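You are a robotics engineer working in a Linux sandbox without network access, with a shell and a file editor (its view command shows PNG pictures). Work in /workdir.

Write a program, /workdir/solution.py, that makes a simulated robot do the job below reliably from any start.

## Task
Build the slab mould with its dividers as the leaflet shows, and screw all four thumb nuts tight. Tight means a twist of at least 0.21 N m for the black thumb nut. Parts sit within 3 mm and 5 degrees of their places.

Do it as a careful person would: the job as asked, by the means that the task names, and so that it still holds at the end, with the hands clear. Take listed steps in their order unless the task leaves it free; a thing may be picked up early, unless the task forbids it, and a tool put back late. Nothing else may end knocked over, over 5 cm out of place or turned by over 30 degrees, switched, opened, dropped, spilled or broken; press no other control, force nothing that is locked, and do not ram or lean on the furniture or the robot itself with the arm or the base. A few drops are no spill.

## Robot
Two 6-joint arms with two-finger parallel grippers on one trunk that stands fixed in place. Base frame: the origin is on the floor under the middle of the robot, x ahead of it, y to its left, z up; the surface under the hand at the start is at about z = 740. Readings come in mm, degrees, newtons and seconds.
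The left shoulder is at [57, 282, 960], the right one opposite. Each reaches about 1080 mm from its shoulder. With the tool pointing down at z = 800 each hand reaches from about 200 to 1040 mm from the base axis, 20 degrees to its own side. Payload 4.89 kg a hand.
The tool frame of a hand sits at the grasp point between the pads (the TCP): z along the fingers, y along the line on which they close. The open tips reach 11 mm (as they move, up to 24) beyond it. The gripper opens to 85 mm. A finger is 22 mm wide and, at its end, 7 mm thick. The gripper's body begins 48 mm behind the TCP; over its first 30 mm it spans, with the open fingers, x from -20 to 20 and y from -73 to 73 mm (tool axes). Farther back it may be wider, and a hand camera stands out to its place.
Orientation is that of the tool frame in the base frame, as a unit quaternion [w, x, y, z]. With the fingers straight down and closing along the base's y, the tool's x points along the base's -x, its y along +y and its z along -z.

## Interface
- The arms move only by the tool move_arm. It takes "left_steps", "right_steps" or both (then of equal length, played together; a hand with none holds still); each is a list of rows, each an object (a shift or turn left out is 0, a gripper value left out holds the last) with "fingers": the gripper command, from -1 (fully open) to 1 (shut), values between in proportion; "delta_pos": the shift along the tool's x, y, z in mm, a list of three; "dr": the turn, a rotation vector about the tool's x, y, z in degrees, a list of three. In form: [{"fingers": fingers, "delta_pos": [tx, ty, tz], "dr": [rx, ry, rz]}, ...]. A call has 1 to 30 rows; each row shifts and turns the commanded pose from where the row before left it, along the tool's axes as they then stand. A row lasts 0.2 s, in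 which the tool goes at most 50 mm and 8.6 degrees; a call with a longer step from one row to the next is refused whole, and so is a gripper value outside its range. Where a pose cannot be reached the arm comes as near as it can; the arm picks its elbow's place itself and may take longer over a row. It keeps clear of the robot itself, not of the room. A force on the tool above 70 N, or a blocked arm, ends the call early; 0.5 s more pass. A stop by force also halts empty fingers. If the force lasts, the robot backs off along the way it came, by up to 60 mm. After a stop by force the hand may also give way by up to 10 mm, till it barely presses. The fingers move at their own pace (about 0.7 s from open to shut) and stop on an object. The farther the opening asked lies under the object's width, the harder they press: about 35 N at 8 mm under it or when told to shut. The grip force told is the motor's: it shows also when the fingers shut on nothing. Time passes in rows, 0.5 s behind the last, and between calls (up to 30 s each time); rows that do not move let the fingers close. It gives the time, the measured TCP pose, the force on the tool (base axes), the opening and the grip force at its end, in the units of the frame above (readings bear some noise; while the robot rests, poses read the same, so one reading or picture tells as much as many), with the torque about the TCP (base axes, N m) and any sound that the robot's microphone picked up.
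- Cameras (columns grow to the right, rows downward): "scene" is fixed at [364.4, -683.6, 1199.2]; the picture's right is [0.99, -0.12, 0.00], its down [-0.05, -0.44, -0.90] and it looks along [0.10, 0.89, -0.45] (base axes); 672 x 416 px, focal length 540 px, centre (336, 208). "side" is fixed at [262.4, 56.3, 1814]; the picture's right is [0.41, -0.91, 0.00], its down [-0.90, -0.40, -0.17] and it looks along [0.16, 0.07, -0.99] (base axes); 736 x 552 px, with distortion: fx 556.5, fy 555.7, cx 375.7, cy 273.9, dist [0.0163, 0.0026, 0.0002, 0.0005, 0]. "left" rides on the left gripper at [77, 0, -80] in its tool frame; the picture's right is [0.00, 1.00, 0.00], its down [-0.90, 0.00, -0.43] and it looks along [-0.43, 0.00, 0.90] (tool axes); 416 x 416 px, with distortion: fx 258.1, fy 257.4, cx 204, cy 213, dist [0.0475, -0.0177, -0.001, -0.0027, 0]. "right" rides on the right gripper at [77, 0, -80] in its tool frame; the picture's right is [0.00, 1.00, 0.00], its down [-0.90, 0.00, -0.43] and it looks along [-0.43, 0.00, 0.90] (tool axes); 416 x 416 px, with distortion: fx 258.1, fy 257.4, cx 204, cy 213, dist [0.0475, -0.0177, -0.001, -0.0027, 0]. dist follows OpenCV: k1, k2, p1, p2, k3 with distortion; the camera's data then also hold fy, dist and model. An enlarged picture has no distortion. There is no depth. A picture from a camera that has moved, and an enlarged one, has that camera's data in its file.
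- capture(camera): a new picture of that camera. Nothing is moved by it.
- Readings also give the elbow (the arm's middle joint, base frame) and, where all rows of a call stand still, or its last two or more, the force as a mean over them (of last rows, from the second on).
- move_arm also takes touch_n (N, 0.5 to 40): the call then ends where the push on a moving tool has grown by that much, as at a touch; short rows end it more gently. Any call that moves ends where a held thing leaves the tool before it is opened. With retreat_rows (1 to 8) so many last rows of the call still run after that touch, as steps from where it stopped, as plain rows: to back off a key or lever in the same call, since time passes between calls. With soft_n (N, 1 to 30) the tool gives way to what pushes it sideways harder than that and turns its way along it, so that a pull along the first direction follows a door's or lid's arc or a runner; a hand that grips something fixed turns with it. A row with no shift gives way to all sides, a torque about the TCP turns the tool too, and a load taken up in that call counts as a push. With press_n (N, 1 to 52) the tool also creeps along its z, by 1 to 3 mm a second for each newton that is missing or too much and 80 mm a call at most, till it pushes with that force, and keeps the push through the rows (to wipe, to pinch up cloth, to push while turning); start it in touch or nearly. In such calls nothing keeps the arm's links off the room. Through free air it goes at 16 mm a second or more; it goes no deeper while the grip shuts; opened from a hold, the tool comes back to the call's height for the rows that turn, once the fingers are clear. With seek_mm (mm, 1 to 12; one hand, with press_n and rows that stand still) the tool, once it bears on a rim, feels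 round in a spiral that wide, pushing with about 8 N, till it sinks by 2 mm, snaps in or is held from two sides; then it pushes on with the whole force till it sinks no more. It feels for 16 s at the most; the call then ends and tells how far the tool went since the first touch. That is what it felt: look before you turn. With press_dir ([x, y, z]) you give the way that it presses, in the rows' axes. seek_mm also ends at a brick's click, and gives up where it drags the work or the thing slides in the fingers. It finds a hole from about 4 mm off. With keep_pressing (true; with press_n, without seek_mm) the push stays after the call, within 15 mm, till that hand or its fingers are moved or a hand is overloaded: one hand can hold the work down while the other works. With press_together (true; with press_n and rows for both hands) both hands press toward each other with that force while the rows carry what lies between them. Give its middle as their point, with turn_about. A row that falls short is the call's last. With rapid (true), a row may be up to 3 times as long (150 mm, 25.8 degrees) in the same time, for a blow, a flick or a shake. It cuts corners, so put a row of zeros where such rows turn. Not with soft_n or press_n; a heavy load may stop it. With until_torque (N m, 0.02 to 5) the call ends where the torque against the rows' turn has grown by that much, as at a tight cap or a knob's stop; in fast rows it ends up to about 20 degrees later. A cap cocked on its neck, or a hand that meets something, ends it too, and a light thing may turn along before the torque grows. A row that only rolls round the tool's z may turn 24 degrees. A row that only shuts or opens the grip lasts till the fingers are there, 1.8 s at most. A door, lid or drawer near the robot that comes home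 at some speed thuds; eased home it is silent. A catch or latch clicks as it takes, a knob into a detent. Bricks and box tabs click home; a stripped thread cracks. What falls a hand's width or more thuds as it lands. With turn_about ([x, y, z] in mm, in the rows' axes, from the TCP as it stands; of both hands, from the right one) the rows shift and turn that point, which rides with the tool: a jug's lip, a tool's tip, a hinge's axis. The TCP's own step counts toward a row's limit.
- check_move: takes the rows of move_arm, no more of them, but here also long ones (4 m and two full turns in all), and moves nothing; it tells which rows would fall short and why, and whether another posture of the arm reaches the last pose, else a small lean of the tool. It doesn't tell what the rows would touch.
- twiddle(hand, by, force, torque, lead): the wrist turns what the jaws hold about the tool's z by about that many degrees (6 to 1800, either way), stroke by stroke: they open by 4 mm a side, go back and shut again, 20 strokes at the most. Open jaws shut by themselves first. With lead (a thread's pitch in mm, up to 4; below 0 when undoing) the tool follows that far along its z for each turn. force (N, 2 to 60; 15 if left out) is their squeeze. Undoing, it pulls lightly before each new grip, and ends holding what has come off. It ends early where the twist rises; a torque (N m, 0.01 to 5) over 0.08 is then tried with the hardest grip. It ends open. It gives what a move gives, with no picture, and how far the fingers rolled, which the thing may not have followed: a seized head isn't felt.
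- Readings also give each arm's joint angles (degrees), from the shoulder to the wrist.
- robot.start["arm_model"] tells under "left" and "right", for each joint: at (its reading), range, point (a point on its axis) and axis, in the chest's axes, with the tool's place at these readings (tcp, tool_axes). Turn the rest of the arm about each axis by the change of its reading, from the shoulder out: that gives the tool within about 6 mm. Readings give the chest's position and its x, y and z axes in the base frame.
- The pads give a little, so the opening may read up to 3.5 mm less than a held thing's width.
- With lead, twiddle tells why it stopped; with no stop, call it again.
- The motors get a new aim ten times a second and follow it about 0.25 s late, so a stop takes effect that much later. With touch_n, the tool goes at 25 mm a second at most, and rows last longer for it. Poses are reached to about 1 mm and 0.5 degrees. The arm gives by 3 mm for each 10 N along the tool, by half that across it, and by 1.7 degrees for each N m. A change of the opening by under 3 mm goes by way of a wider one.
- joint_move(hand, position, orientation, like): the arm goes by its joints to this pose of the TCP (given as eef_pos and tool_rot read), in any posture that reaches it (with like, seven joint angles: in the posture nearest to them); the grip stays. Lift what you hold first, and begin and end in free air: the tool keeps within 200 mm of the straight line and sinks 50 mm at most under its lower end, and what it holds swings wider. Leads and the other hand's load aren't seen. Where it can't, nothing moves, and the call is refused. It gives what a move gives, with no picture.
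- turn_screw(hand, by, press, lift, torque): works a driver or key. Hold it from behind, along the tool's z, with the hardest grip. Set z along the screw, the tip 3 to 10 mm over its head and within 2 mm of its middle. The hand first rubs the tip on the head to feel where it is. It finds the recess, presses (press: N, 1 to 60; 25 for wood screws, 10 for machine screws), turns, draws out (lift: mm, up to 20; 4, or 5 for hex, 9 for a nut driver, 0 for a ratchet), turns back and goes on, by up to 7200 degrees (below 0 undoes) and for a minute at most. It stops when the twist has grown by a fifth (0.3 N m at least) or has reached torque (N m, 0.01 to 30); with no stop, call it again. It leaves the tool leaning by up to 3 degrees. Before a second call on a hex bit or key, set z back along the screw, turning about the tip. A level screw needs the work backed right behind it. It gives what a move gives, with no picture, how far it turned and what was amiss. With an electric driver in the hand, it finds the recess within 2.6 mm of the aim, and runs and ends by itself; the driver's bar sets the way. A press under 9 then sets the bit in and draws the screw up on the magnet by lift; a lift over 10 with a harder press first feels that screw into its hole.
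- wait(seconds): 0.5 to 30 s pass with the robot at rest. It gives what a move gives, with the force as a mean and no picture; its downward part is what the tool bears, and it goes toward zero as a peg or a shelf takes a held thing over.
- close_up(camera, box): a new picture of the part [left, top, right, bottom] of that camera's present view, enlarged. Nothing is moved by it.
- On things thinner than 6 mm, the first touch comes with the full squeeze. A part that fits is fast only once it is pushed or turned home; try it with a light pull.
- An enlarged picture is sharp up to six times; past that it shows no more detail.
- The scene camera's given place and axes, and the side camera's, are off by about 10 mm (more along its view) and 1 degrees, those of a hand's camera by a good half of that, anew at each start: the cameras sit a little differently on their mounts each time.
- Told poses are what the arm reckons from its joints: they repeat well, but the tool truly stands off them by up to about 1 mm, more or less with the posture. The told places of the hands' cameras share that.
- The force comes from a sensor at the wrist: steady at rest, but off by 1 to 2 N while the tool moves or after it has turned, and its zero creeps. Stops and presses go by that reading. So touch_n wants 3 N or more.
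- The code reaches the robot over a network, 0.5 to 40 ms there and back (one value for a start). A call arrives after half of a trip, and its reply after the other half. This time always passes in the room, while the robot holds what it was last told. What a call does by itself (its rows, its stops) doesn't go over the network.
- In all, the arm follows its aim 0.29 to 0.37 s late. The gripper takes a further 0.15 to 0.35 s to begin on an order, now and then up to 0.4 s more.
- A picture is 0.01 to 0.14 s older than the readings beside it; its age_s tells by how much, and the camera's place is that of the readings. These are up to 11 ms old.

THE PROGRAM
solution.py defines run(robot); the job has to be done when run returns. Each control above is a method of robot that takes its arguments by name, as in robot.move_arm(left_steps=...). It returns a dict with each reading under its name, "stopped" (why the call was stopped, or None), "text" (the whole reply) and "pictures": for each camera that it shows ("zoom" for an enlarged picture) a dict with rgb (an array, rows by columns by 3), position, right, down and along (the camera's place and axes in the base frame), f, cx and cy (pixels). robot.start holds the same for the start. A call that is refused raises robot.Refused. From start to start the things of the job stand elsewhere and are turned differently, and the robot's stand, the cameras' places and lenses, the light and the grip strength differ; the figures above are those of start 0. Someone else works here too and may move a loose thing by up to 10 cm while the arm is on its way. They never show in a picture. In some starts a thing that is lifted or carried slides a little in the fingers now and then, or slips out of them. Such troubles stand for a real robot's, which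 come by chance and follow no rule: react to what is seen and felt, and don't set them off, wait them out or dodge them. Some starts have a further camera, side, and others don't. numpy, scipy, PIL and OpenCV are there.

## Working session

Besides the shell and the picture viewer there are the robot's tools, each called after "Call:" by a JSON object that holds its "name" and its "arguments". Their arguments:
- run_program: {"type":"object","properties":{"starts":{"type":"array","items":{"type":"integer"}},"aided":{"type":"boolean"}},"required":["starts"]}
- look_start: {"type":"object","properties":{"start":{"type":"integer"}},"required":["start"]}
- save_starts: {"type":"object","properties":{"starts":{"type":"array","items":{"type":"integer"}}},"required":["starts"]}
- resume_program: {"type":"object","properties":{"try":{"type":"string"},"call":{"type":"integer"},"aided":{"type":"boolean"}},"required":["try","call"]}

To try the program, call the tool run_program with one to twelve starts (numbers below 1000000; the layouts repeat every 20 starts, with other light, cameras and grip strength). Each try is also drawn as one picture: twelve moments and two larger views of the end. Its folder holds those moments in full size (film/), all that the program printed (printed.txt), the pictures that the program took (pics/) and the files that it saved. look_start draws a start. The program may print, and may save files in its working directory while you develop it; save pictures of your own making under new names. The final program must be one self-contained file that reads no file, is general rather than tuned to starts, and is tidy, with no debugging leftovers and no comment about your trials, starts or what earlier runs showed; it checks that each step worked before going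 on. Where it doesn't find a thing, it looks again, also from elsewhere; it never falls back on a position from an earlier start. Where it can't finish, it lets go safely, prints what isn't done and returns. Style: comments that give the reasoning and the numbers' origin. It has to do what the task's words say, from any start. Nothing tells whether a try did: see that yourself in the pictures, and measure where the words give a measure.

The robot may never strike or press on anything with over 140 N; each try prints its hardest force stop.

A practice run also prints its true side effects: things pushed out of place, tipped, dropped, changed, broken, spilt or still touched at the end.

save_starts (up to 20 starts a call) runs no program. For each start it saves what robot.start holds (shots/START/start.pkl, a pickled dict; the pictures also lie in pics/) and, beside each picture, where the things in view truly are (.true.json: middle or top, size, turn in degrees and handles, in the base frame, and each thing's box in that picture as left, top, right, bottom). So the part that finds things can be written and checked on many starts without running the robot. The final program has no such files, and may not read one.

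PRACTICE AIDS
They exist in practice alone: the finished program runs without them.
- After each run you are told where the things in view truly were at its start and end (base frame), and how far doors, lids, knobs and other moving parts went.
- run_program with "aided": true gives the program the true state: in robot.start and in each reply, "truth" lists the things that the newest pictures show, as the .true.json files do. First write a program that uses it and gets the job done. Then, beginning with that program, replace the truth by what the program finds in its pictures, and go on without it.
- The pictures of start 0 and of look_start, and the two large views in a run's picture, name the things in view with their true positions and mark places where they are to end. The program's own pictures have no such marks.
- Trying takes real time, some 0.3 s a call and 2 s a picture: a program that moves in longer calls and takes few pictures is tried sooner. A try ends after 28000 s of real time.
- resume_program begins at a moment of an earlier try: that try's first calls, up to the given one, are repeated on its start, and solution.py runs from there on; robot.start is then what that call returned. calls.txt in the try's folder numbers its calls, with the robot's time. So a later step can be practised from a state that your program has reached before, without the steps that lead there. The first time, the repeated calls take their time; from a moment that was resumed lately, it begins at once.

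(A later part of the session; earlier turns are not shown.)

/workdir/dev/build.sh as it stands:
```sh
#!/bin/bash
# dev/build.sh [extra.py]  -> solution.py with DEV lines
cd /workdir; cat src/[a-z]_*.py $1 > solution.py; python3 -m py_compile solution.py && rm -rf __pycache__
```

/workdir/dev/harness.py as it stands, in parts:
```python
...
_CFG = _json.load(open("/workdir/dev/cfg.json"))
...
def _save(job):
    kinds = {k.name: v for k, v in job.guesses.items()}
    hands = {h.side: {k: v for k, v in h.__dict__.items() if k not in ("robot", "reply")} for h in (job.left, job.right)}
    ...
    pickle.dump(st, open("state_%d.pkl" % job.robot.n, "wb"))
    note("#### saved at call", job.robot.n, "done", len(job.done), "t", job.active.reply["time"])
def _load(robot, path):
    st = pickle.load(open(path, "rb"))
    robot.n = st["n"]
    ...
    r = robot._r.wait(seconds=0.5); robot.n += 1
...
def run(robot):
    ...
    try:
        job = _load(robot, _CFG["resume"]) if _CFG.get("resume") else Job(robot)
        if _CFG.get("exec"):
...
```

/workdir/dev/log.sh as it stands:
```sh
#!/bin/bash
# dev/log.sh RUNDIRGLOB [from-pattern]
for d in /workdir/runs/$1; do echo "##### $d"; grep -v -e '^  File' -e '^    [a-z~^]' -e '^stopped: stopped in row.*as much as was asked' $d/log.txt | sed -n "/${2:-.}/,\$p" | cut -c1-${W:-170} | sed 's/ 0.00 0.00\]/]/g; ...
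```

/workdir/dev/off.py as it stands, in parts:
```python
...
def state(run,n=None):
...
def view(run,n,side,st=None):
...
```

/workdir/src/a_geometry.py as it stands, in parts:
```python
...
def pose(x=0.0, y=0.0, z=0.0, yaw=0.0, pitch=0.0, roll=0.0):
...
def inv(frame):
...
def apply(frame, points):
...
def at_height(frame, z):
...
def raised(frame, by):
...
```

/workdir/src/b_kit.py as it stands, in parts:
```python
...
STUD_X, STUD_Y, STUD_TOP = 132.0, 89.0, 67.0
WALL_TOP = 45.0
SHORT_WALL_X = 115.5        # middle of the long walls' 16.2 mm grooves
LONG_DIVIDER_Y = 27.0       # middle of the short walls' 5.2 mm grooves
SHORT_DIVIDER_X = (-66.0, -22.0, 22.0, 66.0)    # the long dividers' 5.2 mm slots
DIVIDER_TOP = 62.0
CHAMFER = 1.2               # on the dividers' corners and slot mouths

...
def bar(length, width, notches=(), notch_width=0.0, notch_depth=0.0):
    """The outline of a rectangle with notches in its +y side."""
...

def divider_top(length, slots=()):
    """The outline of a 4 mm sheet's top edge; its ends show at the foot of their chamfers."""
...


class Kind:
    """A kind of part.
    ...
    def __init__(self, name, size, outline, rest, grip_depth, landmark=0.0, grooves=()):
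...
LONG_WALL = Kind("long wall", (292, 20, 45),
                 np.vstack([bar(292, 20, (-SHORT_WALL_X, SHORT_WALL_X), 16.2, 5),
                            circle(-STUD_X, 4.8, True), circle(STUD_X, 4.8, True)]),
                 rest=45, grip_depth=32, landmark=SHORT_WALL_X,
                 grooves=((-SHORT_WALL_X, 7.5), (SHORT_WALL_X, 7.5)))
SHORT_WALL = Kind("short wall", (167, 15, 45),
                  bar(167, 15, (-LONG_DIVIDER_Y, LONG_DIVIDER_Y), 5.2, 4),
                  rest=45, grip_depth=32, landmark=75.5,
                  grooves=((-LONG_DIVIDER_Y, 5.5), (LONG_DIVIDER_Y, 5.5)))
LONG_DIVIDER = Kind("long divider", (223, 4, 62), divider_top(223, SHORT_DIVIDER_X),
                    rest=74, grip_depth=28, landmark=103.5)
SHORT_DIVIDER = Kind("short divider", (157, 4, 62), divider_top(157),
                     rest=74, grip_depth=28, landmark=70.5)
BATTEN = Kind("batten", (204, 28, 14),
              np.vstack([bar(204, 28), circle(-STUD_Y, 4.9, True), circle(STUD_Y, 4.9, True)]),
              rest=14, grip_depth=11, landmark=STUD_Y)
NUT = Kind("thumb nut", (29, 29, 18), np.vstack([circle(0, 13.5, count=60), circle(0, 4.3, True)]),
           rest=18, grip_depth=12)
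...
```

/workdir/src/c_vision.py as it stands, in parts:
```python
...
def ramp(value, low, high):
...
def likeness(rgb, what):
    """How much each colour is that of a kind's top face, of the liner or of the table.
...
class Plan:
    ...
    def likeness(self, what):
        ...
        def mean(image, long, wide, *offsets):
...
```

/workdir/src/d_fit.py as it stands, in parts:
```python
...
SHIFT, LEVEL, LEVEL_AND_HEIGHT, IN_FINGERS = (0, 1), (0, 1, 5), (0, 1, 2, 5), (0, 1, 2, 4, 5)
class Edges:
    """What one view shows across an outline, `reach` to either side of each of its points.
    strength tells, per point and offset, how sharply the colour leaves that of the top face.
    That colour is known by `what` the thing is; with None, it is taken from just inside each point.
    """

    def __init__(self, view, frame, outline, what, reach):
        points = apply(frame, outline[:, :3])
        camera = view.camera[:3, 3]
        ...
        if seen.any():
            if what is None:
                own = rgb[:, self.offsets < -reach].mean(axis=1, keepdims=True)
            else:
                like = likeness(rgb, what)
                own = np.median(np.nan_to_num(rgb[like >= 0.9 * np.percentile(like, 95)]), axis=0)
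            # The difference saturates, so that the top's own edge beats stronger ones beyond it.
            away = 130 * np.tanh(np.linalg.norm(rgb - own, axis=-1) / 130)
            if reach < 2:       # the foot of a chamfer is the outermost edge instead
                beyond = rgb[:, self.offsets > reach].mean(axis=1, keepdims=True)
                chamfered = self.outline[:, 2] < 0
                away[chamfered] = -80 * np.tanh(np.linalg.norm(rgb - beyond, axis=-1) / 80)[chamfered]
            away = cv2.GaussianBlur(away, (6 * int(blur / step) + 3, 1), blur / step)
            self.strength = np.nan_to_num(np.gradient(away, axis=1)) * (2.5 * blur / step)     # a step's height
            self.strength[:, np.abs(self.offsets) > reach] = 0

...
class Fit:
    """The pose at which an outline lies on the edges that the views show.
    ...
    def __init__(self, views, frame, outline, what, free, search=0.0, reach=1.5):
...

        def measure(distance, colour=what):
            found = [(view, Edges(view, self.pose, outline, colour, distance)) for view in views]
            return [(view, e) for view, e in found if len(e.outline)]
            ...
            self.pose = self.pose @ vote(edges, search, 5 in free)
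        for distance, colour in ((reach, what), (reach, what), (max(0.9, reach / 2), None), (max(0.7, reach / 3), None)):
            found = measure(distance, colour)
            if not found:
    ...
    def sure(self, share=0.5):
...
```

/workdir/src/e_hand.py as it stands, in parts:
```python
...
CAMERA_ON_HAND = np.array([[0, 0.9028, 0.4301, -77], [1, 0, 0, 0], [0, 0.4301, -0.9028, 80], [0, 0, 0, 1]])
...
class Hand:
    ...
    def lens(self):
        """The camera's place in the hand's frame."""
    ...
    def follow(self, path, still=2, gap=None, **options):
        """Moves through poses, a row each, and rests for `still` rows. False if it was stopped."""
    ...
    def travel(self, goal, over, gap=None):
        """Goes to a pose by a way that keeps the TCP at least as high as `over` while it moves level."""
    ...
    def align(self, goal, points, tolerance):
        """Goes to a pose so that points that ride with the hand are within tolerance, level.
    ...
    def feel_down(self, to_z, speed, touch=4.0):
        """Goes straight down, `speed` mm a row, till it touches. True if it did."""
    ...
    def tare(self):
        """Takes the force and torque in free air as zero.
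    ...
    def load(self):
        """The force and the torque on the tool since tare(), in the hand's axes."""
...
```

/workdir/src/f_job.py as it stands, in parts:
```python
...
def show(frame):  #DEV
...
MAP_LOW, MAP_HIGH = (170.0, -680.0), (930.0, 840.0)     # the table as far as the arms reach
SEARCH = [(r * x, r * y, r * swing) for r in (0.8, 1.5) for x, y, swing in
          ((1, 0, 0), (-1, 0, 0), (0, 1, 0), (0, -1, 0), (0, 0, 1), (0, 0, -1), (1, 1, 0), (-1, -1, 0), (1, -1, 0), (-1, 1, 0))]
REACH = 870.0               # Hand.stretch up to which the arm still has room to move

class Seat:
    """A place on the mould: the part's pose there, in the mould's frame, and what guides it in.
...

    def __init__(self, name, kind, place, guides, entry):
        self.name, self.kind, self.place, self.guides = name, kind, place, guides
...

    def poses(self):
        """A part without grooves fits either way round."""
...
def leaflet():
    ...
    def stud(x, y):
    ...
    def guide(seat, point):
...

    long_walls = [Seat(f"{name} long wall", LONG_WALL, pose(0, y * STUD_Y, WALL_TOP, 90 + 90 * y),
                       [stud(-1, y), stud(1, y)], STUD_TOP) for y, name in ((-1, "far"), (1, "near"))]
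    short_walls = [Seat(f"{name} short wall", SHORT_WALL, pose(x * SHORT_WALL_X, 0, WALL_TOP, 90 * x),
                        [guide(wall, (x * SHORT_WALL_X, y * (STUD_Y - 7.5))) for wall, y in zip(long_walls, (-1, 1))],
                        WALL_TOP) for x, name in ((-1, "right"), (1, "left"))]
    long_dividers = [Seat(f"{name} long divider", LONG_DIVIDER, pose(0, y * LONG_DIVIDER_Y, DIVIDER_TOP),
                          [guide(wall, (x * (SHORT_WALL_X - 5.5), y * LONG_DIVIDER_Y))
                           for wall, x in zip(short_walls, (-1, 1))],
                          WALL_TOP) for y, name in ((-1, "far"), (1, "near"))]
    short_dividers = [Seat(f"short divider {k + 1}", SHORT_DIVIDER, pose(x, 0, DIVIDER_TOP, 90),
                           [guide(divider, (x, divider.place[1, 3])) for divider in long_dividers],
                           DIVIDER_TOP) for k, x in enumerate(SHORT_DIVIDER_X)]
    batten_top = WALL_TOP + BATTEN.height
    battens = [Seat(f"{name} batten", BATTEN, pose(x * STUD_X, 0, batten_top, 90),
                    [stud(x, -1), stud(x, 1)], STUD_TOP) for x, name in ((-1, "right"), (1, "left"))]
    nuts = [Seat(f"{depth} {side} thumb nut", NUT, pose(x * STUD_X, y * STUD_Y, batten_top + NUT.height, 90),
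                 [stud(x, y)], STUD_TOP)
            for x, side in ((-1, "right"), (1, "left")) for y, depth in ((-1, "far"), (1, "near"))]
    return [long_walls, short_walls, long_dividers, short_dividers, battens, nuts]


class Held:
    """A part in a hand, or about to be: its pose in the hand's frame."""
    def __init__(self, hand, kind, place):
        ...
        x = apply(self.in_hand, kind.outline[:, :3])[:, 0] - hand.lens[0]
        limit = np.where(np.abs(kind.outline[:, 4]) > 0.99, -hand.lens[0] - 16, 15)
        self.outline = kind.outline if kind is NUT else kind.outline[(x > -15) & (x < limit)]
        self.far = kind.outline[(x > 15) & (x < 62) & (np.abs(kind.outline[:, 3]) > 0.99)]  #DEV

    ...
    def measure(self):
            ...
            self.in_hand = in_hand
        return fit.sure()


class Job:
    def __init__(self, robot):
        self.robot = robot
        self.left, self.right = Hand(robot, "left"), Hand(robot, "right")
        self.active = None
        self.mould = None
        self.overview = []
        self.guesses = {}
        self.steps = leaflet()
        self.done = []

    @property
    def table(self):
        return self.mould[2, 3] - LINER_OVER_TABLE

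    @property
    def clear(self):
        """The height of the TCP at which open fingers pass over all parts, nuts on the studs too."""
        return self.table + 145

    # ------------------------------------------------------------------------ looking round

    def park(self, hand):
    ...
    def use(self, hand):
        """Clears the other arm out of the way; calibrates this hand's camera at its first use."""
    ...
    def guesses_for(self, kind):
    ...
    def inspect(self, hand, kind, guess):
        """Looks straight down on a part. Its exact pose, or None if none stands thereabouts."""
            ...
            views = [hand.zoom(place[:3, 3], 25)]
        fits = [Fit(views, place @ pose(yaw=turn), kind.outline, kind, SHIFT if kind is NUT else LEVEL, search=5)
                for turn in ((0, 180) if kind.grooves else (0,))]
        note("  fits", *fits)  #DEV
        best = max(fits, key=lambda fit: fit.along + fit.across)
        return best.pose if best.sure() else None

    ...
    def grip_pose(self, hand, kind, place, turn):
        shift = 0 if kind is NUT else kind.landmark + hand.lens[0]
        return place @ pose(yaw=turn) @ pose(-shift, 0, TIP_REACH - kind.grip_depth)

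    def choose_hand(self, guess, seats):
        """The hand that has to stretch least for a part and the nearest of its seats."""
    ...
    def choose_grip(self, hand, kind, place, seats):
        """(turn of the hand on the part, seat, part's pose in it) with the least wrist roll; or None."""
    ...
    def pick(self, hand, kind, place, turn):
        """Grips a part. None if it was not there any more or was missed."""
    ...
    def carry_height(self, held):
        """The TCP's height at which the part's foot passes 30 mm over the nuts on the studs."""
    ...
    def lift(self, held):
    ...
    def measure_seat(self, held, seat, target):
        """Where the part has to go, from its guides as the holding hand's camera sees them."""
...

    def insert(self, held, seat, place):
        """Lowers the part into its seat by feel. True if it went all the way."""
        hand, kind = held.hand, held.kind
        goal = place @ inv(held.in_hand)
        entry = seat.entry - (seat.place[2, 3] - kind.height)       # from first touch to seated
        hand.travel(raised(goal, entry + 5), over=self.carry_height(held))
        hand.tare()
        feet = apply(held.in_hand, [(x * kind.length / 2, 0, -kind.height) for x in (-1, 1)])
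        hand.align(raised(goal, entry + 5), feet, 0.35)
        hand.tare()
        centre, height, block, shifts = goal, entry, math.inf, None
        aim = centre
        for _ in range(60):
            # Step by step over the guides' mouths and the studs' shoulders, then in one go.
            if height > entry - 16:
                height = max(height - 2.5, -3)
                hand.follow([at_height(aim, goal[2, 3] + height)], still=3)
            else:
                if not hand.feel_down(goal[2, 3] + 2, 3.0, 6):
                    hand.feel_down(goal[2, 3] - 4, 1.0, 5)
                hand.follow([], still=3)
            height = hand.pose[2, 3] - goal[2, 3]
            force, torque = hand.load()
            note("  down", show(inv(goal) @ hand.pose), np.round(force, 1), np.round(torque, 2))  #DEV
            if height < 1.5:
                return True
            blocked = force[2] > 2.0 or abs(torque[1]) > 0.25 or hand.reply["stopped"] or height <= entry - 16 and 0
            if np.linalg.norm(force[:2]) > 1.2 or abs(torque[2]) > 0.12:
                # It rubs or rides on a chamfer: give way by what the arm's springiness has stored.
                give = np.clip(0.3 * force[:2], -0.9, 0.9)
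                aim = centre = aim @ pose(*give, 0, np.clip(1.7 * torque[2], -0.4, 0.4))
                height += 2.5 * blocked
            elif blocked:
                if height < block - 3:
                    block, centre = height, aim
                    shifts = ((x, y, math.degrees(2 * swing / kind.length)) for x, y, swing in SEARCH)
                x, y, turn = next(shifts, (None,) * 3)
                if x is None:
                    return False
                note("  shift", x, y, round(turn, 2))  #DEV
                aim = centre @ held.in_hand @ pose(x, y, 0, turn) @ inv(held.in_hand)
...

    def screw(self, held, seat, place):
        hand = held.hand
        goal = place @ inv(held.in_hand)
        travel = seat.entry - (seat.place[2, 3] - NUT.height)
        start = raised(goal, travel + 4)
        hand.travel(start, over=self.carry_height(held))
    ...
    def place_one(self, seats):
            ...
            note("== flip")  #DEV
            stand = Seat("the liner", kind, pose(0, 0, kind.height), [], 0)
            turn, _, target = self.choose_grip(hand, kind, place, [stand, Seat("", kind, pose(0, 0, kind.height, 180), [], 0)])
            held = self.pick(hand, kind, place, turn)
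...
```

```bash
cd /workdir && python3 - <<'EOF'
import re
def sub(path, old, new):
    s=open(path).read(); assert s.count(old)==1,(path,old[:50],s.count(old)); open(path,'w').write(s.replace(old,new))
def between(path,a,b,new):
    s=open(path).read(); i=s.index(a); j=s.index(b,i); open(path,'w').write(s[:i]+new+s[j:])

between('src/b_kit.py','def divider_top','class Kind','''def divider_top(length):
    """The outline of a 4 mm sheet's top edge, within its bevels; its ends show at the foot of their chamfers."""
    outline = bar(length, 3.7)
    outline[np.abs(outline[:, 3]) > 0.5, 2] = -CHAMFER
    return outline


''')
sub('src/b_kit.py','divider_top(223, SHORT_DIVIDER_X)','divider_top(223)')
sub('src/b_kit.py','WALL_TOP = 45.0\n','''STUD_SHOULDER = 55.0        # where the thread ends and the wider shank begins
WALL_TOP = 45.0
''')
sub('src/b_kit.py','DIVIDER_TOP = 62.0\n','DIVIDER_TOP = 62.0          # their slots are half as deep\n')
sub('src/d_fit.py','''That colour is known by `what` the thing is; with None, it is taken from just inside each point.''','''That colour is known by `what` the thing is; with `local`, it is taken from just inside each point.''')
sub('src/d_fit.py','outline, what, reach):\n        points','outline, what, reach, local):\n        points')
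between('src/d_fit.py','            if what is None:','            away = cv2.Gauss','''            like = likeness(rgb, what)
            if local:
                own = rgb[:, self.offsets < -reach].mean(axis=1, keepdims=True)
            else:
                own = np.median(np.nan_to_num(rgb[like >= 0.9 * np.percentile(like, 95)]), axis=0)
            # The difference saturates, so that the top's own edge beats stronger ones beyond it.
            away = 130 * np.tanh(np.linalg.norm(rgb - own, axis=-1) / 130)
            # A chamfer is lit otherwise than the top, so its foot is told by the hue alone.
            chamfered = self.outline[:, 2] < 0
            away[chamfered] = -130 * ramp(like[chamfered], 0, 0.45)
''')
sub('src/d_fit.py','''        def measure(distance, colour=what):
            found = [(view, Edges(view, self.pose, outline, colour, distance)) for view in views]''','''        def measure(distance, local=False):
            found = [(view, Edges(view, self.pose, outline, what, distance, local)) for view in views]''')
sub('src/d_fit.py','''        for distance, colour in ((reach, what), (reach, what), (max(0.9, reach / 2), None), (max(0.7, reach / 3), None)):
            found = measure(distance, colour)''','''        for distance, local in ((reach, False), (reach, False), (max(0.9, reach / 2), True), (max(0.7, reach / 3), True)):
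            found = measure(distance, local)''')

J='src/f_job.py'
between(J,'SEARCH = [','REACH = 870','')
between(J,'    def __init__(self, name, kind, place, guides, entry):','    def poses(self)','''    def __init__(self, name, kind, place, guides=(), ledges=()):
        self.name, self.kind, self.place, self.guides = name, kind, place, guides
        # How far over its seat the part may catch on something, from the highest down.
        self.ledges = [z - (place[2, 3] - kind.height) for z in ledges]

''')
between(J,'    long_walls = [Seat','    return [long_walls','''    long_walls = [Seat(f"{name} long wall", LONG_WALL, pose(0, y * STUD_Y, WALL_TOP, 90 + 90 * y),
                       [stud(-1, y), stud(1, y)], [STUD_TOP, STUD_SHOULDER]) for y, name in ((-1, "far"), (1, "near"))]
    short_walls = [Seat(f"{name} short wall", SHORT_WALL, pose(x * SHORT_WALL_X, 0, WALL_TOP, 90 * x),
                        [guide(wall, (x * SHORT_WALL_X, y * (STUD_Y - 7.5))) for wall, y in zip(long_walls, (-1, 1))],
                        [WALL_TOP]) for x, name in ((-1, "right"), (1, "left"))]
    long_dividers = [Seat(f"{name} long divider", LONG_DIVIDER, pose(0, y * LONG_DIVIDER_Y, DIVIDER_TOP),
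                          [guide(wall, (x * (SHORT_WALL_X - 5.5), y * LONG_DIVIDER_Y))
                           for wall, x in zip(short_walls, (-1, 1))],
                          [WALL_TOP]) for y, name in ((-1, "far"), (1, "near"))]
    # Chamfers guide the short dividers on all sides, so the studs place them well enough.
    short_dividers = [Seat(f"short divider {k + 1}", SHORT_DIVIDER, pose(x, 0, DIVIDER_TOP, 90),
                           [stud(-1, 1), stud(1, 1)], [DIVIDER_TOP, WALL_TOP, DIVIDER_TOP / 2])
                      for k, x in enumerate(SHORT_DIVIDER_X)]
    batten_top = WALL_TOP + BATTEN.height
    battens = [Seat(f"{name} batten", BATTEN, pose(x * STUD_X, 0, batten_top, 90),
                    [stud(x, -1), stud(x, 1)], [STUD_TOP, STUD_SHOULDER]) for x, name in ((-1, "right"), (1, "left"))]
    nuts = [Seat(f"{depth} {side} thumb nut", NUT, pose(x * STUD_X, y * STUD_Y, batten_top + NUT.height, 90),
                 [stud(x, y)], [STUD_TOP])
            for x, side in ((-1, "right"), (1, "left")) for y, depth in ((-1, "far"), (1, "near"))]
''')
between(J,'        self.outline = kind.outline if kind is NUT','        self.far =','''        seen = (x > -15) & (x < limit)
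        if kind.width < 10:
            # A sheet's side, seen at a glancing angle, can pass for its top: that edge is left out.
            seen &= kind.outline[:, 4] * apply(inv(self.in_hand), hand.lens)[1] < kind.width / 2 + 0.3
        self.outline = kind.outline if kind is NUT else kind.outline[seen]
''')
between(J,'    def insert(self','    def screw(','''    def insert(self, held, seat, place):
        """Lowers the part into its seat by feel. True if it went all the way."""
        hand, ledges = held.hand, list(seat.ledges)
        goal = place @ inv(held.in_hand)
        aim = raised(goal, ledges[0] + 5)
        hand.travel(aim, over=self.carry_height(held))
        hand.tare()
        hand.align(aim, held.feet(), 0.35)
        hand.tare()
        caught_at, caught_end, search = math.inf, 0, None
        for _ in range(80):
            force, torque = hand.load()
            height = hand.pose[2, 3] - goal[2, 3]
            note("  down", show(inv(goal) @ hand.pose), np.round(force, 1), np.round(torque, 2))  #DEV
            # At a part's end, a torque tells of a push sooner than the force does.
            push = max(force[2], abs(torque[1]) / 0.1)
            caught = push > 2.2
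            if caught and height < 6:
                return True
            if max(np.linalg.norm(force[:2]), abs(torque[2]) / 0.1) > (3.0 if caught else 1.4):
                # It rubs: give way by what the arm's springiness has stored.
                aim = aim @ pose(*np.clip(0.3 * force[:2], -0.9, 0.9), 0, np.clip(1.7 * torque[2], -0.4, 0.4))
            elif caught:
                end = held.loaded_end(force, torque)
                if height < caught_at - 2.5 or end not in (0, caught_end):
                    caught_at, caught_end, search = height, end, held.search(aim, force, end)
                    note("  search", end)  #DEV
                # It slides on the ledge under a light push, and sinks where it fits.
                z = aim[2, 3] + (push > 4.5)
                if (aim := next(search, None)) is None:
                    return False
                aim = at_height(aim, z)
            elif any(-4 < height - ledge < 6 for ledge in ledges):
                aim = raised(aim, -2)
            else:
                stop = max([ledge + 3 for ledge in ledges if ledge < height] + [-5])
                touched = hand.feel_down(goal[2, 3] + stop, 2.5, 5)
                aim, height = hand.aim, hand.pose[2, 3] - goal[2, 3]
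                if stop < 0 and height < 6:
                    note("  seated", touched, show(inv(goal) @ hand.pose))  #DEV
                    return True
                if touched:
                    ledges.append(height)
            hand.follow([aim], still=3)
        return False

''')
sub(J,'''        return fit.sure()


class Job''','''        return fit.sure()

    def feet(self):
        return apply(self.in_hand, [(x * self.kind.length / 2, 0, -self.kind.height) for x in (-1, 1)])

    def loaded_end(self, force, torque):
        """Which end bears a push from below: 1 or -1 along the hand's x, 0 for both."""
        lever = -1000 * torque[1] / max(force[2], 1.0) - self.in_hand[0, 3]
        return int(np.sign(lever)) if abs(lever) > self.kind.length / 4 else 0

    def search(self, aim, force, end):
        """Poses of the hand that move a caught end round in rings, while the other end stays.

        A ring begins where a chamfer would push the part: along the sideways force.
        """
        middle = pose(self.in_hand[0, 3])
        first = math.atan2(force[1], force[0])
        for radius in (1.0, 1.8, 2.6):
            for turn in first + np.linspace(0, 2 * math.pi, 8, endpoint=False):
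                x, y = radius * math.cos(turn), radius * math.sin(turn)
                swing = math.degrees(end * y / self.kind.length)
                yield aim @ middle @ pose(x, y / 2 if end else y, 0, swing) @ inv(middle)


class Job''')
sub(J,'''        travel = seat.entry - (seat.place[2, 3] - NUT.height)
        start = raised(goal, travel + 4)''','''        start = raised(goal, seat.ledges[0] + 4)''')
sub(J,'''pose(0, 0, kind.height), [], 0)''','''pose(0, 0, kind.height))''')
sub(J,'''pose(0, 0, kind.height, 180), [], 0)''','''pose(0, 0, kind.height, 180))''')
EOF
dev/build.sh dev/harness.py && cat > /tmp/a.py <<'EOF'
exec(open('/workdir/dev/off.py').read())
note=print
run='015_start2'; st=state(run)
for n in (453,458,461,467):
    v=view(run,n,'right',st)
    hand=v.told@inv(CAMERA_ON_HAND)
    ih=pose(-4.28,0,4.96,180,0.33,-0.27) if n!=453 else inv(hand)@pose(666.42,-121.61,815.39,173.28)
    class H: pose=hand; lens=(CAMERA_ON_HAND@v.mount)[:3,3]
    h=Held(H,SHORT_DIVIDER,hand@ih)
    for d in (pose(),pose(1.5,-1,0,.5),pose(-1.5,1,0,-.5)):
        f=Fit([v],hand@ih@d,h.outline,SHORT_DIVIDER,LEVEL,3)
        print(n,show(inv(hand)@f.pose),f.along,round(f.across,2),round(f.growth,2))
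vs=[view(run,n,'right',st) for n in (450,451)]
print(Fit(vs,pose(663.5,-122,815.39,173),SHORT_DIVIDER.outline,SHORT_DIVIDER,LEVEL,5))
EOF
python3 /tmp/a.py
```

```text
453 [-4.46 -0.92 -36.42 | -179.89 0.23 0.01] 1.0 1.0 -0.0
453 [-4.46 -0.92 -36.42 | -179.88 0.23 0.01] 1.0 1.0 -0.0
453 [-4.46 -0.92 -36.42 | -179.89 0.23 0.01] 1.0 1.0 -0.0
458 [-4.61 0.34 4.96 | 179.99 0.33 -0.27] 1.0 1.0 -0.0
458 [-4.61 0.34 4.96 | 179.99 0.33 -0.27] 1.0 1.0 -0.0
458 [-4.61 0.34 4.96 | 179.99 0.33 -0.27] 1.0 1.0 -0.0
461 [-4.61 0.27 4.96 | -179.99 0.33 -0.27] 1.0 1.0 -0.0
461 [-4.61 0.27 4.96 | -179.99 0.33 -0.27] 1.0 1.0 -0.0
461 [-4.61 0.27 4.96 | -179.99 0.33 -0.27] 1.0 1.0 -0.0
467 [-4.44 0.24 4.96 | 179.98 0.33 -0.27] 1.0 1.0 -0.0
467 [-4.44 0.24 4.96 | 179.98 0.33 -0.27] 1.0 1.0 0.0
467 [-4.44 0.24 4.96 | 179.98 0.33 -0.27] 1.0 1.0 -0.0
[666.62 -121.64 815.39 | 173.28 0.00 0.00] along 0.50 across 0.99 g 0.10
```

```bash
cd /workdir && cat > dev/ed.py <<'EOF'
def sub(path, old, new):
    s=open(path).read(); assert s.count(old)==1,(path,old[:50],s.count(old)); open(path,'w').write(s.replace(old,new))
def between(path,a,b,new):
    s=open(path).read(); i=s.index(a); j=s.index(b,i); open(path,'w').write(s[:i]+new+s[j:])
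J='/workdir/src/f_job.py'; H='/workdir/src/e_hand.py'; F='/workdir/src/d_fit.py'; V='/workdir/src/c_vision.py'; K='/workdir/src/b_kit.py'; G='/workdir/src/a_geometry.py'; D='/workdir/dev/harness.py'
EOF
python3 - <<'EOF'
exec(open('/workdir/dev/ed.py').read())
sub(K,'CHAMFER = 1.2 ','CHAMFER = 1.5 ')
sub(J,'SHIFT if kind is NUT else LEVEL, search=5)\n                for turn','SHIFT if kind is NUT else LEVEL_AND_HEIGHT, search=5)\n                for turn')
sub(J,'return best.pose if best.sure() else None','return at_height(best.pose, place[2, 3]) if best.sure() else None')
sub(D,'''    note("#### saved''','''    _json.dump([float(c) for h in (job.left, job.right) for c in h.pose[:3, 3]], open("state_%d.json" % job.robot.n, "w"))
    note("#### saved''')
sub(D,'''def _load(robot, path):
''','''def _load(robot):
    import glob
    here = np.r_[robot.start["left_eef_pos"], robot.start["right_eef_pos"]]
    fs = sorted(glob.glob("/workdir/runs/*/state_*.json"), reverse=True)
    path = next(f for f in fs if np.abs(np.array(_json.load(open(f))) - here).max() < 0.45)[:-4] + "pkl"
    note("resuming", path)
''')
sub(D,'''_load(robot, _CFG["resume"]) if _CFG.get("resume") else''','''_load(robot) if robot.start["time"] > 1 else''')
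import glob,pickle,json
for f in glob.glob('/workdir/runs/012*/state_*.pkl'):
    st=pickle.load(open(f,'rb')); json.dump([float(c) for h in ('left','right') for c in st['hands'][h]['pose'][:3,3]],open(f[:-3]+'json','w'))
EOF
cat > dev/x_insert.py <<'EOF'
# repeated insertion with deliberate offsets
seats = next(s for step in job.steps if (s := [seat for seat in step if seat.name not in job.done]))
kind = seats[0].kind
guess = job.guesses_for(kind).pop(0)
hand = job.use(job.choose_hand(guess, seats))
place = job.inspect(hand, kind, guess)
turn, seat, target = job.choose_grip(hand, kind, place, seats)
note("==", seat.name)
held = job.pick(hand, kind, place, turn)
job.lift(held)
for off in ((0,0,0),(1.5,0,0),(0,1.5,0),(0,0,1.5),(-1.3,-1.3,0),(1,1,-1)):
    place = job.measure_seat(held, seat, target)
    held.measure()
    t = hand.reply["time"]
    ok = job.insert(held, seat, place @ pose(off[0], off[1], 0, math.degrees(2*off[2]/kind.length)))
    note("@@ offset", off, "ok", ok, "time", round(hand.reply["time"]-t,1))
    hand.aim = hand.pose
    job.lift(held)
EOF
echo '{"exec":"/workdir/dev/x_insert.py"}' > dev/cfg.json; dev/build.sh dev/harness.py; ls runs/012_start2/*.json
```

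```text
runs/012_start2/state_142.json
runs/012_start2/state_186.json
runs/012_start2/state_229.json
runs/012_start2/state_269.json
runs/012_start2/state_309.json
runs/012_start2/state_355.json
runs/012_start2/state_403.json
```

Call:
{"name": "resume_program", "arguments": {"try": "012_start2", "call": 403}}

```text
start 2: the program ran to its end; ended at 801 s after 221 calls; force stops 0; side effects: slab cross is still touched; picture: runs/016_start2/film.png
truly, at the start (base frame, mm): mould base middle [633.0, 91.0, 782.0], turned -99.0 degrees; long mould wall middle [697.0, 396.0, 762.0], turned 179.0 degrees; short mould wall middle [612.0, 304.0, 762.0], turned -86.0 degrees; long divider middle [648.0, -265.0, 783.0], turned -7.0 degrees; dark batten middle [469.0, 195.0, 747.0], turned -4.0 degrees; long mould wall middle [712.0, 520.0, 762.0], turned -9.0 degrees; short mould wall middle [465.0, 449.0, 762.0], turned 160.0 degrees; long divider middle [644.0, -301.0, 783.0], turned -7.0 degrees; dark batten middle [411.0, 236.0, 747.0], turned 179.0 degrees; short divider middle [665.0, -122.0, 783.0], turned -7.0 degrees; short divider middle [661.0, -158.0, 783.0], turned -7.0 degrees; short divider middle [657.0, -194.0, 783.0], turned -7.0 degrees; short divider middle [653.0, -229.0, 783.0], turned -7.0 degrees; black thumb nut middle [450.0, -150.0, 749.0], turned 72.0 degrees; black thumb nut middle [426.0, -88.0, 749.0], turned -149.0 degrees; black thumb nut middle [428.0, -7.0, 749.0], turned 115.0 degrees
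truly, at the end (base frame, mm): mould base middle [633.0, 91.0, 782.0], turned -99.0 degrees; long mould wall middle [545.0, 105.0, 779.0], turned -99.0 degrees; short mould wall middle [651.0, 206.0, 779.0], turned -99.0 degrees; long divider middle [606.0, 95.0, 788.0], turned 81.0 degrees; dark batten middle [469.0, 195.0, 747.0], turned -4.0 degrees; long mould wall middle [721.0, 77.0, 779.0], turned 81.0 degrees; short mould wall middle [614.0, -23.0, 779.0], turned 81.0 degrees; long divider middle [659.0, 86.0, 788.0], turned 81.0 degrees; dark batten middle [411.0, 236.0, 747.0], turned 179.0 degrees; short divider middle [622.0, 25.0, 900.0], turned -9.0 degrees; short divider middle [661.0, -158.0, 783.0], turned -7.0 degrees; short divider middle [657.0, -194.0, 783.0], turned -7.0 degrees; short divider middle [653.0, -229.0, 783.0], turned -7.0 degrees; black thumb nut middle [450.0, -150.0, 749.0], turned 72.0 degrees; black thumb nut middle [426.0, -88.0, 749.0], turned -149.0 degrees; black thumb nut middle [428.0, -7.0, 749.0], turned 115.0 degrees
```

```bash
cd /workdir; W=120 dev/log.sh '016*' | grep -v -e "stud score" | head -150
```

```text
##### /workdir/runs/016_start2
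resuming /workdir/runs/012_start2/state_403.pkl
guesses short divider [(0.77, '[664.00 -120.00 815.39 | 173.00]'), (0.71, '[658.00 -156.00 815.39 | 173.00 0.0
inspect short divider [664.00 -120.00 815.39 | 173.00] -> [668.00 -122.00 815.39 | 173.00]
  fits [665.70 -121.74 813.87 | 173.23] al 1.00 ac 1.00 g 0.00
== short divider 1
  sight [0.12 0.29 -0.00 | 0.20] 1.00 1.00 g 0.00  gap 16.8
  align 0 0.13
  sight [0.02 -0.33 -0.00 | 0.04 0.00 -0.00] 1.00 1.00 g 0.00  gap 3.9
  in hand [-3.81 0.33 4.02 | 179.99 0.49 -0.34]
  sight [-0.03 0.01 0.00 | 0.04 0.00 -0.00] 1.00 1.00 g 0.00  gap 3.9
  guide off [-0.3  0.4  0. ]
  guide off [-0.3  0.3  0. ]
  span -0.1 turn 0.0
  sight [-0.01 0.11 -0.00 | -0.05 0.00 -0.00] 1.00 1.00 g -0.00  gap 3.9
  align 0 0.34
  down [-0.51 -0.34 66.96 | -0.14 0.40 0.04] [0. 0. 0.] [0. 0. 0.]
  down [-0.59 -0.35 64.86 | -0.14 0.40 0.04] [-0.2  0.4  0.4] [-0.06 -0.01  0.01]
  down [-0.39 -0.21 62.76 | -0.14 0.40 0.04] [-0.2  0.3  0.3] [-0.05 -0.03  0.01]
  down [-0.45 -0.31 60.56 | -0.14 0.40 0.04] [ 0.1 -0.1 -0.2] [0.   0.03 0.02]
  down [-0.53 -0.41 59.46 | -0.14 0.40 0.04] [-0.4  0.4  0.1] [-0.06 -0.04  0.01]
  down [-0.44 -0.19 57.26 | -0.14 0.40 0.04] [-0.2  0.5  0.1] [-0.07 -0.    0.02]
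  down [-0.38 -0.04 48.76 | -0.14 0.40 0.04] [ 0.1  0.1 -0.3] [-0.01 -0.   -0.  ]
  down [-0.45 -0.14 46.66 | -0.14 0.40 0.04] [-0.2 -0.2 -0.2] [ 0.05 -0.03 -0.02]
  down [-0.33 -0.11 44.56 | -0.14 0.40 0.04] [ 0.  -0.1  0.4] [ 0.02 -0.02 -0.01]
  down [-0.15 0.13 42.67 | -0.14 0.40 0.04] [ 0.3 -0.1  0.7] [ 0.04 -0.02 -0.01]
  down [-0.21 0.03 40.17 | -0.14 0.40 0.04] [ 0.1  0.1 -0.2] [-0.   -0.04 -0.  ]
  down [-0.36 -0.58 33.86 | -0.14 0.40 0.04] [ 0.6 -0.2  0.1] [ 0.02 -0.03  0.  ]
  down [-0.65 -0.51 31.86 | -0.14 0.40 0.04] [ 0.7 -0.2  0.4] [0.02 0.01 0.  ]
  down [-0.56 -0.39 30.76 | -0.14 0.40 0.04] [ 0.  -0.1  0.5] [ 0.05 -0.03  0.01]
  down [-0.25 -0.33 28.76 | -0.14 0.40 0.04] [-0.1 -0.   0.3] [ 0.07 -0.05 -0.02]
  down [-0.44 -0.25 26.46 | -0.14 0.40 0.04] [-0.   0.2  0.5] [-0.04 -0.02 -0.01]
  seated True [-0.48 -0.34 0.66 | -0.03 -0.04 0.19]
@@ offset (0, 0, 0) ok True time 35.6
  sight [-0.14 -0.08 0.00 | 0.05 0.00 -0.00] 1.00 1.00 g 0.00  gap 3.9
  guide off [0. 0. 0.]
  guide off [ 0.1 -0.2  0. ]
  span -0.2 turn -0.02
  sight [0.15 0.08 0.00 | -0.05 0.00 -0.00] 1.00 1.00 g -0.00  gap 3.9
  align 1 0.31
  down [-0.33 -0.40 66.86 | 0.10 0.05 -0.05] [0. 0. 0.] [0. 0. 0.]
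  down [-0.21 -0.48 65.66 | 0.10 0.05 -0.05] [-0.2 -0.2 -0.3] [ 0.02 -0.03  0.01]
  down [-0.40 -0.40 63.76 | 0.10 0.05 -0.05] [-0.1 -0.  -0.5] [ 0.   -0.02 -0.  ]
  down [-0.37 -0.48 61.66 | 0.10 0.05 -0.05] [ 0.2  0.1 -0.4] [-0.02  0.03 -0.  ]
  down [-0.38 -0.27 59.46 | 0.10 0.05 -0.05] [ 0.1 -0.1 -0.1] [0.01 0.02 0.01]
  down [-0.23 -0.45 57.56 | 0.10 0.05 -0.05] [-0.4 -0.3 -0.4] [ 0.02 -0.04  0.01]
  down [-0.60 -0.16 48.66 | 0.10 0.05 -0.05] [0.3 0.  0.5] [0.   0.04 0.01]
  down [-0.58 -0.15 46.76 | 0.10 0.05 -0.05] [ 0.6 -0.5  0.3] [0.08 0.07 0.  ]
  down [-0.59 0.06 44.46 | 0.10 0.05 -0.05] [ 0.6 -0.4 -0.1] [0.05 0.08 0.01]
  down [0.16 -0.12 43.07 | -0.01 0.05 -0.05] [3.  0.3 1.7] [-0.02  0.06  0.01]
  down [0.16 -0.12 42.97 | -0.01 0.05 -0.05] [3.2 0.1 1.8] [-0.01  0.06 -0.01]
  down [0.90 -0.30 42.77 | 0.10 -0.06 -0.04] [ 0.4 -0.3  0. ] [0.04 0.04 0.01]
  down [0.91 -0.29 40.87 | 0.10 -0.06 -0.04] [0.2 0.  0.6] [-0.01  0.02  0.  ]
  down [0.67 -0.30 34.07 | 0.10 -0.06 -0.04] [ 0.2 -0.1  0.4] [0.01 0.03 0.02]
  down [0.91 -0.46 32.87 | 0.10 -0.06 -0.04] [ 0.6 -0.5  0.1] [0.09 0.08 0.03]
  down [0.92 -0.35 30.37 | 0.10 -0.06 -0.04] [ 0.4 -0.1 -0.1] [0.04 0.07 0.02]
  down [0.92 -0.23 28.37 | 0.10 -0.06 -0.04] [ 0.3 -0.1  0.4] [-0.01  0.04  0.02]
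  down [0.82 -0.14 26.27 | 0.10 -0.06 -0.04] [ 0.5  0.2 -0.2] [-0.02  0.07  0.02]
  seated True [1.93 0.15 0.78 | 0.10 -0.06 -0.04]
@@ offset (1.5, 0, 0) ok True time 39.3
  sight [-0.25 -0.07 -0.00 | 0.03] 1.00 1.00 g -0.00  gap 3.9
  guide off [ 0.2 -0.2  0. ]
  guide off [-0.1 -0.1  0. ]
  span 0.1 turn 0.07
  sight [0.21 0.07 0.00 | -0.03 0.00 -0.00] 1.00 1.00 g -0.00  gap 3.9
  align 3 0.32
  down [-0.30 -0.12 67.26 | -0.07 0.05 -0.05] [0. 0. 0.] [0. 0. 0.]
  down [-0.22 0.10 65.27 | -0.07 0.05 -0.05] [-0.1  0.2 -0.7] [-0.02 -0.02 -0.01]
  down [-0.07 -0.07 63.27 | -0.07 0.05 -0.05] [-0.7 -0.   0.1] [ 0.02 -0.11 -0.  ]
  down [-0.08 0.15 60.77 | -0.07 0.05 -0.05] [ 0.   0.  -0.1] [-0.   -0.    0.01]
  down [-0.12 -0.15 58.77 | -0.07 0.05 -0.05] [-0.7  0.1  0.2] [-0.  -0.1 -0. ]
  down [0.06 0.08 57.77 | -0.07 0.05 -0.05] [-0.7  0.3  0.4] [-0.05 -0.09  0.02]
  down [-0.38 -0.45 48.26 | -0.07 0.05 -0.05] [ 0.1  0.1 -0.1] [-0.    0.02 -0.03]
  down [-0.16 -0.41 46.26 | -0.07 0.05 -0.05] [ 0.5 -0.2  0.6] [ 0.05  0.09 -0.02]
  down [-0.45 -0.34 43.96 | -0.07 0.05 -0.05] [ 0.6 -0.   0. ] [ 0.02  0.08 -0.02]
  down [-0.36 -0.22 42.76 | -0.07 0.05 -0.05] [ 0.3 -0.3  0. ] [ 0.04  0.07 -0.02]
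  down [-0.31 -0.40 40.36 | -0.07 0.05 -0.05] [-0.1 -0.2 -0.1] [ 0.04 -0.01 -0.02]
  down [-0.44 -0.50 34.46 | -0.07 0.05 -0.05] [ 0.8 -0.3  0.3] [ 0.05  0.11 -0.02]
  down [-0.57 -0.20 32.06 | -0.07 0.05 -0.05] [0.3 0.4 0.2] [-0.05  0.04 -0.  ]
  down [-0.44 -0.28 30.36 | -0.07 0.05 -0.05] [0.5 0.5 0.2] [-0.02  0.06  0.  ]
  down [-0.30 0.26 28.67 | -0.07 0.05 -0.05] [0.9 1.4 1.1] [0.01 0.11 0.01]
  down [-0.30 0.26 28.67 | -0.07 0.05 -0.05] [0.7 1.6 0.9] [0.02 0.1  0.01]
  down [-0.32 0.36 28.67 | -0.07 0.05 -0.05] [0.6 0.4 0.2] [0.03 0.08 0.01]
  down [-0.41 0.45 26.27 | -0.07 0.05 -0.05] [0.4 1.  0.5] [-0.07  0.06 -0.  ]
  seated True [0.26 0.98 0.67 | -0.07 -0.06 -0.04]
@@ offset (0, 1.5, 0) ok True time 42.0
  sight [-0.25 -0.08 0.00 | 0.05] 1.00 1.00 g 0.00  gap 3.9
  guide off [-0.2  0.2  0. ]
  guide off [-0.1  0.1  0. ]
  span -0.1 turn -0.02
  sight [0.23 0.09 0.00 | -0.05 0.00 -0.00] 1.00 1.00 g -0.00  gap 3.9
  align 2 0.37
  down [-0.83 -0.40 66.96 | 0.24 -0.05 0.08] [0. 0. 0.] [0. 0. 0.]
  down [-0.99 -0.62 64.96 | 0.24 -0.05 0.08] [-0.1 -0.3 -0. ] [ 0.04 -0.   -0.01]
  down [-0.89 -0.50 63.76 | 0.24 -0.05 0.08] [-0.3 -0.2  0.3] [ 0.03 -0.05  0.02]
  down [-0.80 -0.27 61.26 | 0.24 -0.05 0.08] [-0.4 -0.2  0.1] [ 0.02 -0.06  0.02]
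  down [-0.65 -0.45 59.36 | 0.24 -0.05 0.08] [ 0.1 -0.4 -0. ] [ 0.04 -0.    0.02]
  down [-0.55 -0.32 57.16 | 0.24 -0.05 0.08] [-0.  -0.5  0.4] [ 0.07 -0.03  0.  ]
  down [-0.56 -0.38 48.66 | 0.24 -0.05 0.08] [ 0.1 -0.3 -0. ] [0.04 0.02 0.02]
  down [-0.84 -0.41 46.66 | 0.24 -0.05 0.08] [ 0.5 -0.1 -0.4] [0.   0.07 0.  ]
  down [-0.54 -0.26 44.36 | 0.24 -0.05 0.08] [ 0.4  0.1 -0.2] [-0.02  0.05  0.01]
  down [-0.32 -0.22 42.46 | 0.24 -0.05 0.08] [-0.1 -0.  -0.4] [-0.01 -0.    0.01]
  down [-0.52 -0.14 40.26 | 0.24 -0.05 0.08] [ 0.3 -0.1 -0.5] [-0.01  0.06  0.02]
  down [-0.53 -0.41 34.66 | 0.24 -0.05 0.08] [ 0.5 -0.6  0.1] [0.06 0.06 0.01]
  down [-0.45 -0.09 32.46 | 0.24 -0.05 0.08] [ 0.5 -0.3  0. ] [0.03 0.07 0.  ]
  down [-0.53 -0.09 30.26 | 0.24 -0.05 0.08] [ 0.4 -0.5  0.2] [0.05 0.07 0.02]
  down [-0.70 -0.20 28.16 | 0.24 -0.05 0.08] [ 0.7 -0.7  0.4] [0.11 0.09 0.  ]
  down [-0.49 -0.17 27.06 | 0.24 -0.05 0.08] [ 0.5 -0.5  0.3] [0.07 0.07 0.  ]
  down [-0.39 -0.05 24.96 | 0.24 -0.05 0.08] [ 0.7 -0.6 -0.2] [0.09 0.11 0.01]
  seated True [-0.25 -0.11 0.66 | 0.24 -0.05 0.08]
@@ offset (0, 0, 1.5) ok True time 39.1
  sight [-0.25 -0.09 0.00 | 0.03] 1.00 1.00 g -0.00  gap 3.9
  guide off [0.3 0.  0. ]
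  guide off [0.2 0.1 0. ]
  span 0.1 turn 0.02
  sight [0.25 0.07 0.00 | -0.02 0.00 -0.00] 1.00 1.00 g -0.00  gap 3.9
  align 2 0.31
  down [-0.53 -0.70 66.86 | 0.05 -0.05 0.07] [0. 0. 0.] [0. 0. 0.]
  down [-0.31 -0.76 65.86 | 0.05 -0.05 0.07] [0.2 0.3 0.2] [-0.06  0.05 -0.01]
  down [-0.42 -0.57 63.66 | 0.05 -0.05 0.07] [0.3 0.5 0.2] [-0.07  0.06  0.01]
  down [-0.40 -0.55 61.46 | 0.05 -0.05 0.07] [-0.   0.1 -0.1] [-0.01 -0.01  0.01]
  down [-0.38 -0.54 59.36 | 0.05 -0.05 0.07] [0.1 0.3 0.8] [-0.06  0.01 -0.  ]
  down [-0.25 -0.61 57.06 | 0.05 -0.05 0.07] [-0.   0.3  0.3] [-0.04 -0.03  0.01]
  down [-0.16 -0.66 48.36 | 0.05 -0.05 0.07] [0.2 0.5 0.7] [-0.08  0.05  0.01]
  down [-0.08 -0.44 46.36 | 0.05 -0.05 0.07] [ 0.3 -0.3  0.4] [0.04 0.06 0.  ]
  down [-0.25 -0.45 44.16 | 0.05 -0.05 0.07] [0.2 0.3 0.2] [-0.05  0.04 -0.01]
  down [-1.09 -0.17 41.96 | 0.05 -0.05 0.07] [0.5 0.3 0.1] [-0.04  0.07 -0.01]
  down [-1.05 -0.36 40.96 | 0.05 -0.05 0.07] [0.5 0.5 0.7] [-0.07  0.08 -0.  ]
  down [-1.09 -0.33 34.26 | 0.05 -0.05 0.07] [-0.4 -0.3 -0.1] [ 0.04 -0.05 -0.01]
  down [-0.93 -0.00 32.96 | 0.05 -0.05 0.07] [ 0.3 -0.1 -0.5] [0.01 0.04 0.01]
  down [-0.99 -0.10 30.96 | 0.05 -0.05 0.07] [-0.1  0.4 -0.1] [-0.07  0.01 -0.01]
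  down [-1.17 -0.12 28.96 | 0.05 -0.05 0.07] [-0.5 -0.1 -0.2] [ 0.01 -0.02 -0.01]
  down [-1.22 -0.32 26.65 | 0.05 -0.05 0.07] [-0.1  0.3 -0.4] [-0.07  0.04  0.01]
  seated True [-0.95 -0.47 0.95 | 0.05 -0.05 0.07]
@@ offset (-1.3, -1.3, 0) ok True time 37.8
  sight [-0.25 -0.06 -0.00 | 0.03 0.00 -0.00] 1.00 1.00 g -0.00  gap 3.9
  guide off [-0.2 -0.   0. ]
  guide off [ 0.1 -0.3  0. ]
  span -0.3 turn -0.07
  sight [0.22 0.07 0.00 | -0.04] 1.00 1.00 g -0.00  gap 3.9
  align 6 0.36
  down [-0.34 -0.49 67.06 | 0.15 0.05 -0.05] [0. 0. 0.] [0. 0. 0.]
  down [-1.31 -0.03 64.96 | 0.15 0.05 -0.05] [0.2 0.2 0.3] [-0.02  0.02  0.02]
  down [-1.49 -0.05 62.85 | 0.15 0.05 -0.05] [0.2 0.  0.3] [-0.    0.02  0.01]
  down [-1.29 0.09 60.66 | 0.15 0.05 -0.05] [-0.3 -0.2  0.5] [ 0.04 -0.04  0.01]
  down [-1.24 -0.09 58.66 | 0.15 0.05 -0.05] [ 0.6 -0.   0.7] [-0.01 -0.02  0.01]
  down [-0.92 -0.03 56.56 | 0.15 0.05 -0.05] [0.5 0.2 0.5] [-0.05 -0.05  0.02]
  down [-0.98 0.20 47.96 | 0.15 0.05 -0.05] [-0.3 -0.2  0.5] [ 0.01 -0.08  0.01]
  down [-0.85 0.13 46.16 | 0.15 0.05 -0.05] [ 0.3 -0.2  0.4] [-0.    0.01  0.  ]
  down [-0.76 0.25 44.76 | 0.15 0.05 -0.05] [-0.1 -0.3  0.3] [ 0.03 -0.04  0.01]
```

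```bash
cd /workdir && grep -e "@@" -e search runs/016_start2/log.txt | tail -3; python3 dev/summ.py | grep nut | awk '{print $NF, $(NF-1)}' | awk '{print $1}' | sort | uniq -c; python3 dev/summ.py | grep nut | head -4; python3 - <<'EOF'
exec(open('/workdir/dev/ed.py').read())
sub(J,'''        shift = 0 if kind is NUT else kind.landmark + hand.lens[0]
''','''        shift = 0 if kind is NUT else kind.landmark + hand.lens[0]
        if kind is BATTEN:      # the inner finger has to pass between the long dividers' ends
            shift = min(shift, 7.0)
''')
sub(J,'-hand.lens[0] - 16, 15)','-hand.lens[0] - 16, 20)')
sub(J,'seen = (x > -15) & (x < limit)','seen = (x > -22) & (x < limit)')
sub(J,'(x > 15) & (x < 62)','(x > 20) & (x < 62)')
EOF
echo '{}' > dev/cfg.json; dev/build.sh dev/harness.py
```

```text
@@ offset (0, 0, 1.5) ok True time 39.1
@@ offset (-1.3, -1.3, 0) ok True time 37.8
@@ offset (1, 1, -1) ok True time 46.1
     60 0
    black thumb nut [306.0, 79.0, 749.0] [29.0, 29.0, 18.0] -176.0 0 
    black thumb nut [337.0, -116.0, 749.0] [29.0, 29.0, 18.0] -6.0 0 
    black thumb nut [640.0, -114.0, 749.0] [29.0, 29.0, 18.0] -38.0 0 
    black thumb nut [363.0, -163.0, 749.0] [29.0, 29.0, 18.0] 146.0 0 
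```

Call:
{"name": "resume_program", "arguments": {"try": "012_start2", "call": 403}}

```text
start 2: the program ran to its end; ended at 1196 s after 342 calls; force stops 1, the hardest at 70 N; side effects: slab side is still touched; picture: runs/017_start2/film.png
truly, at the start (base frame, mm): mould base middle [633.0, 91.0, 782.0], turned -99.0 degrees; long mould wall middle [697.0, 396.0, 762.0], turned 179.0 degrees; short mould wall middle [612.0, 304.0, 762.0], turned -86.0 degrees; long divider middle [648.0, -265.0, 783.0], turned -7.0 degrees; dark batten middle [469.0, 195.0, 747.0], turned -4.0 degrees; long mould wall middle [712.0, 520.0, 762.0], turned -9.0 degrees; short mould wall middle [465.0, 449.0, 762.0], turned 160.0 degrees; long divider middle [644.0, -301.0, 783.0], turned -7.0 degrees; dark batten middle [411.0, 236.0, 747.0], turned 179.0 degrees; short divider middle [665.0, -122.0, 783.0], turned -7.0 degrees; short divider middle [661.0, -158.0, 783.0], turned -7.0 degrees; short divider middle [657.0, -194.0, 783.0], turned -7.0 degrees; short divider middle [653.0, -229.0, 783.0], turned -7.0 degrees; black thumb nut middle [450.0, -150.0, 749.0], turned 72.0 degrees; black thumb nut middle [426.0, -88.0, 749.0], turned -149.0 degrees; black thumb nut middle [428.0, -7.0, 749.0], turned 115.0 degrees
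truly, at the end (base frame, mm): mould base middle [636.0, 98.0, 782.0], turned -100.0 degrees; long mould wall middle [548.0, 114.0, 779.0], turned -100.0 degrees; short mould wall middle [656.0, 212.0, 779.0], turned -100.0 degrees; long divider middle [609.0, 103.0, 788.0], turned 80.0 degrees; dark batten middle [613.0, -32.0, 814.0], turned -100.0 degrees; long mould wall middle [724.0, 83.0, 780.0], turned 80.0 degrees; short mould wall middle [615.0, -16.0, 779.0], turned 80.0 degrees; long divider middle [662.0, 93.0, 788.0], turned 80.0 degrees; dark batten middle [659.0, 227.0, 809.0], turned 80.0 degrees; short divider middle [624.0, 33.0, 788.0], turned -10.0 degrees; short divider middle [632.0, 76.0, 788.0], turned -10.0 degrees; short divider middle [647.0, 163.0, 788.0], turned -10.0 degrees; short divider middle [639.0, 119.0, 788.0], turned -10.0 degrees; black thumb nut middle [700.0, -48.0, 826.0], turned 5.0 degrees; black thumb nut middle [426.0, -88.0, 749.0], turned -149.0 degrees; black thumb nut middle [428.0, -7.0, 749.0], turned 115.0 degrees
 way: {self.reply['stopped']}")
<run_path>.Trouble: the left arm was stopped on its way: stopped in row 12 (left hand): the force on the tool passed its limit at 70 N (the readings are from after the stop); the commanded pose is now the measured one
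```

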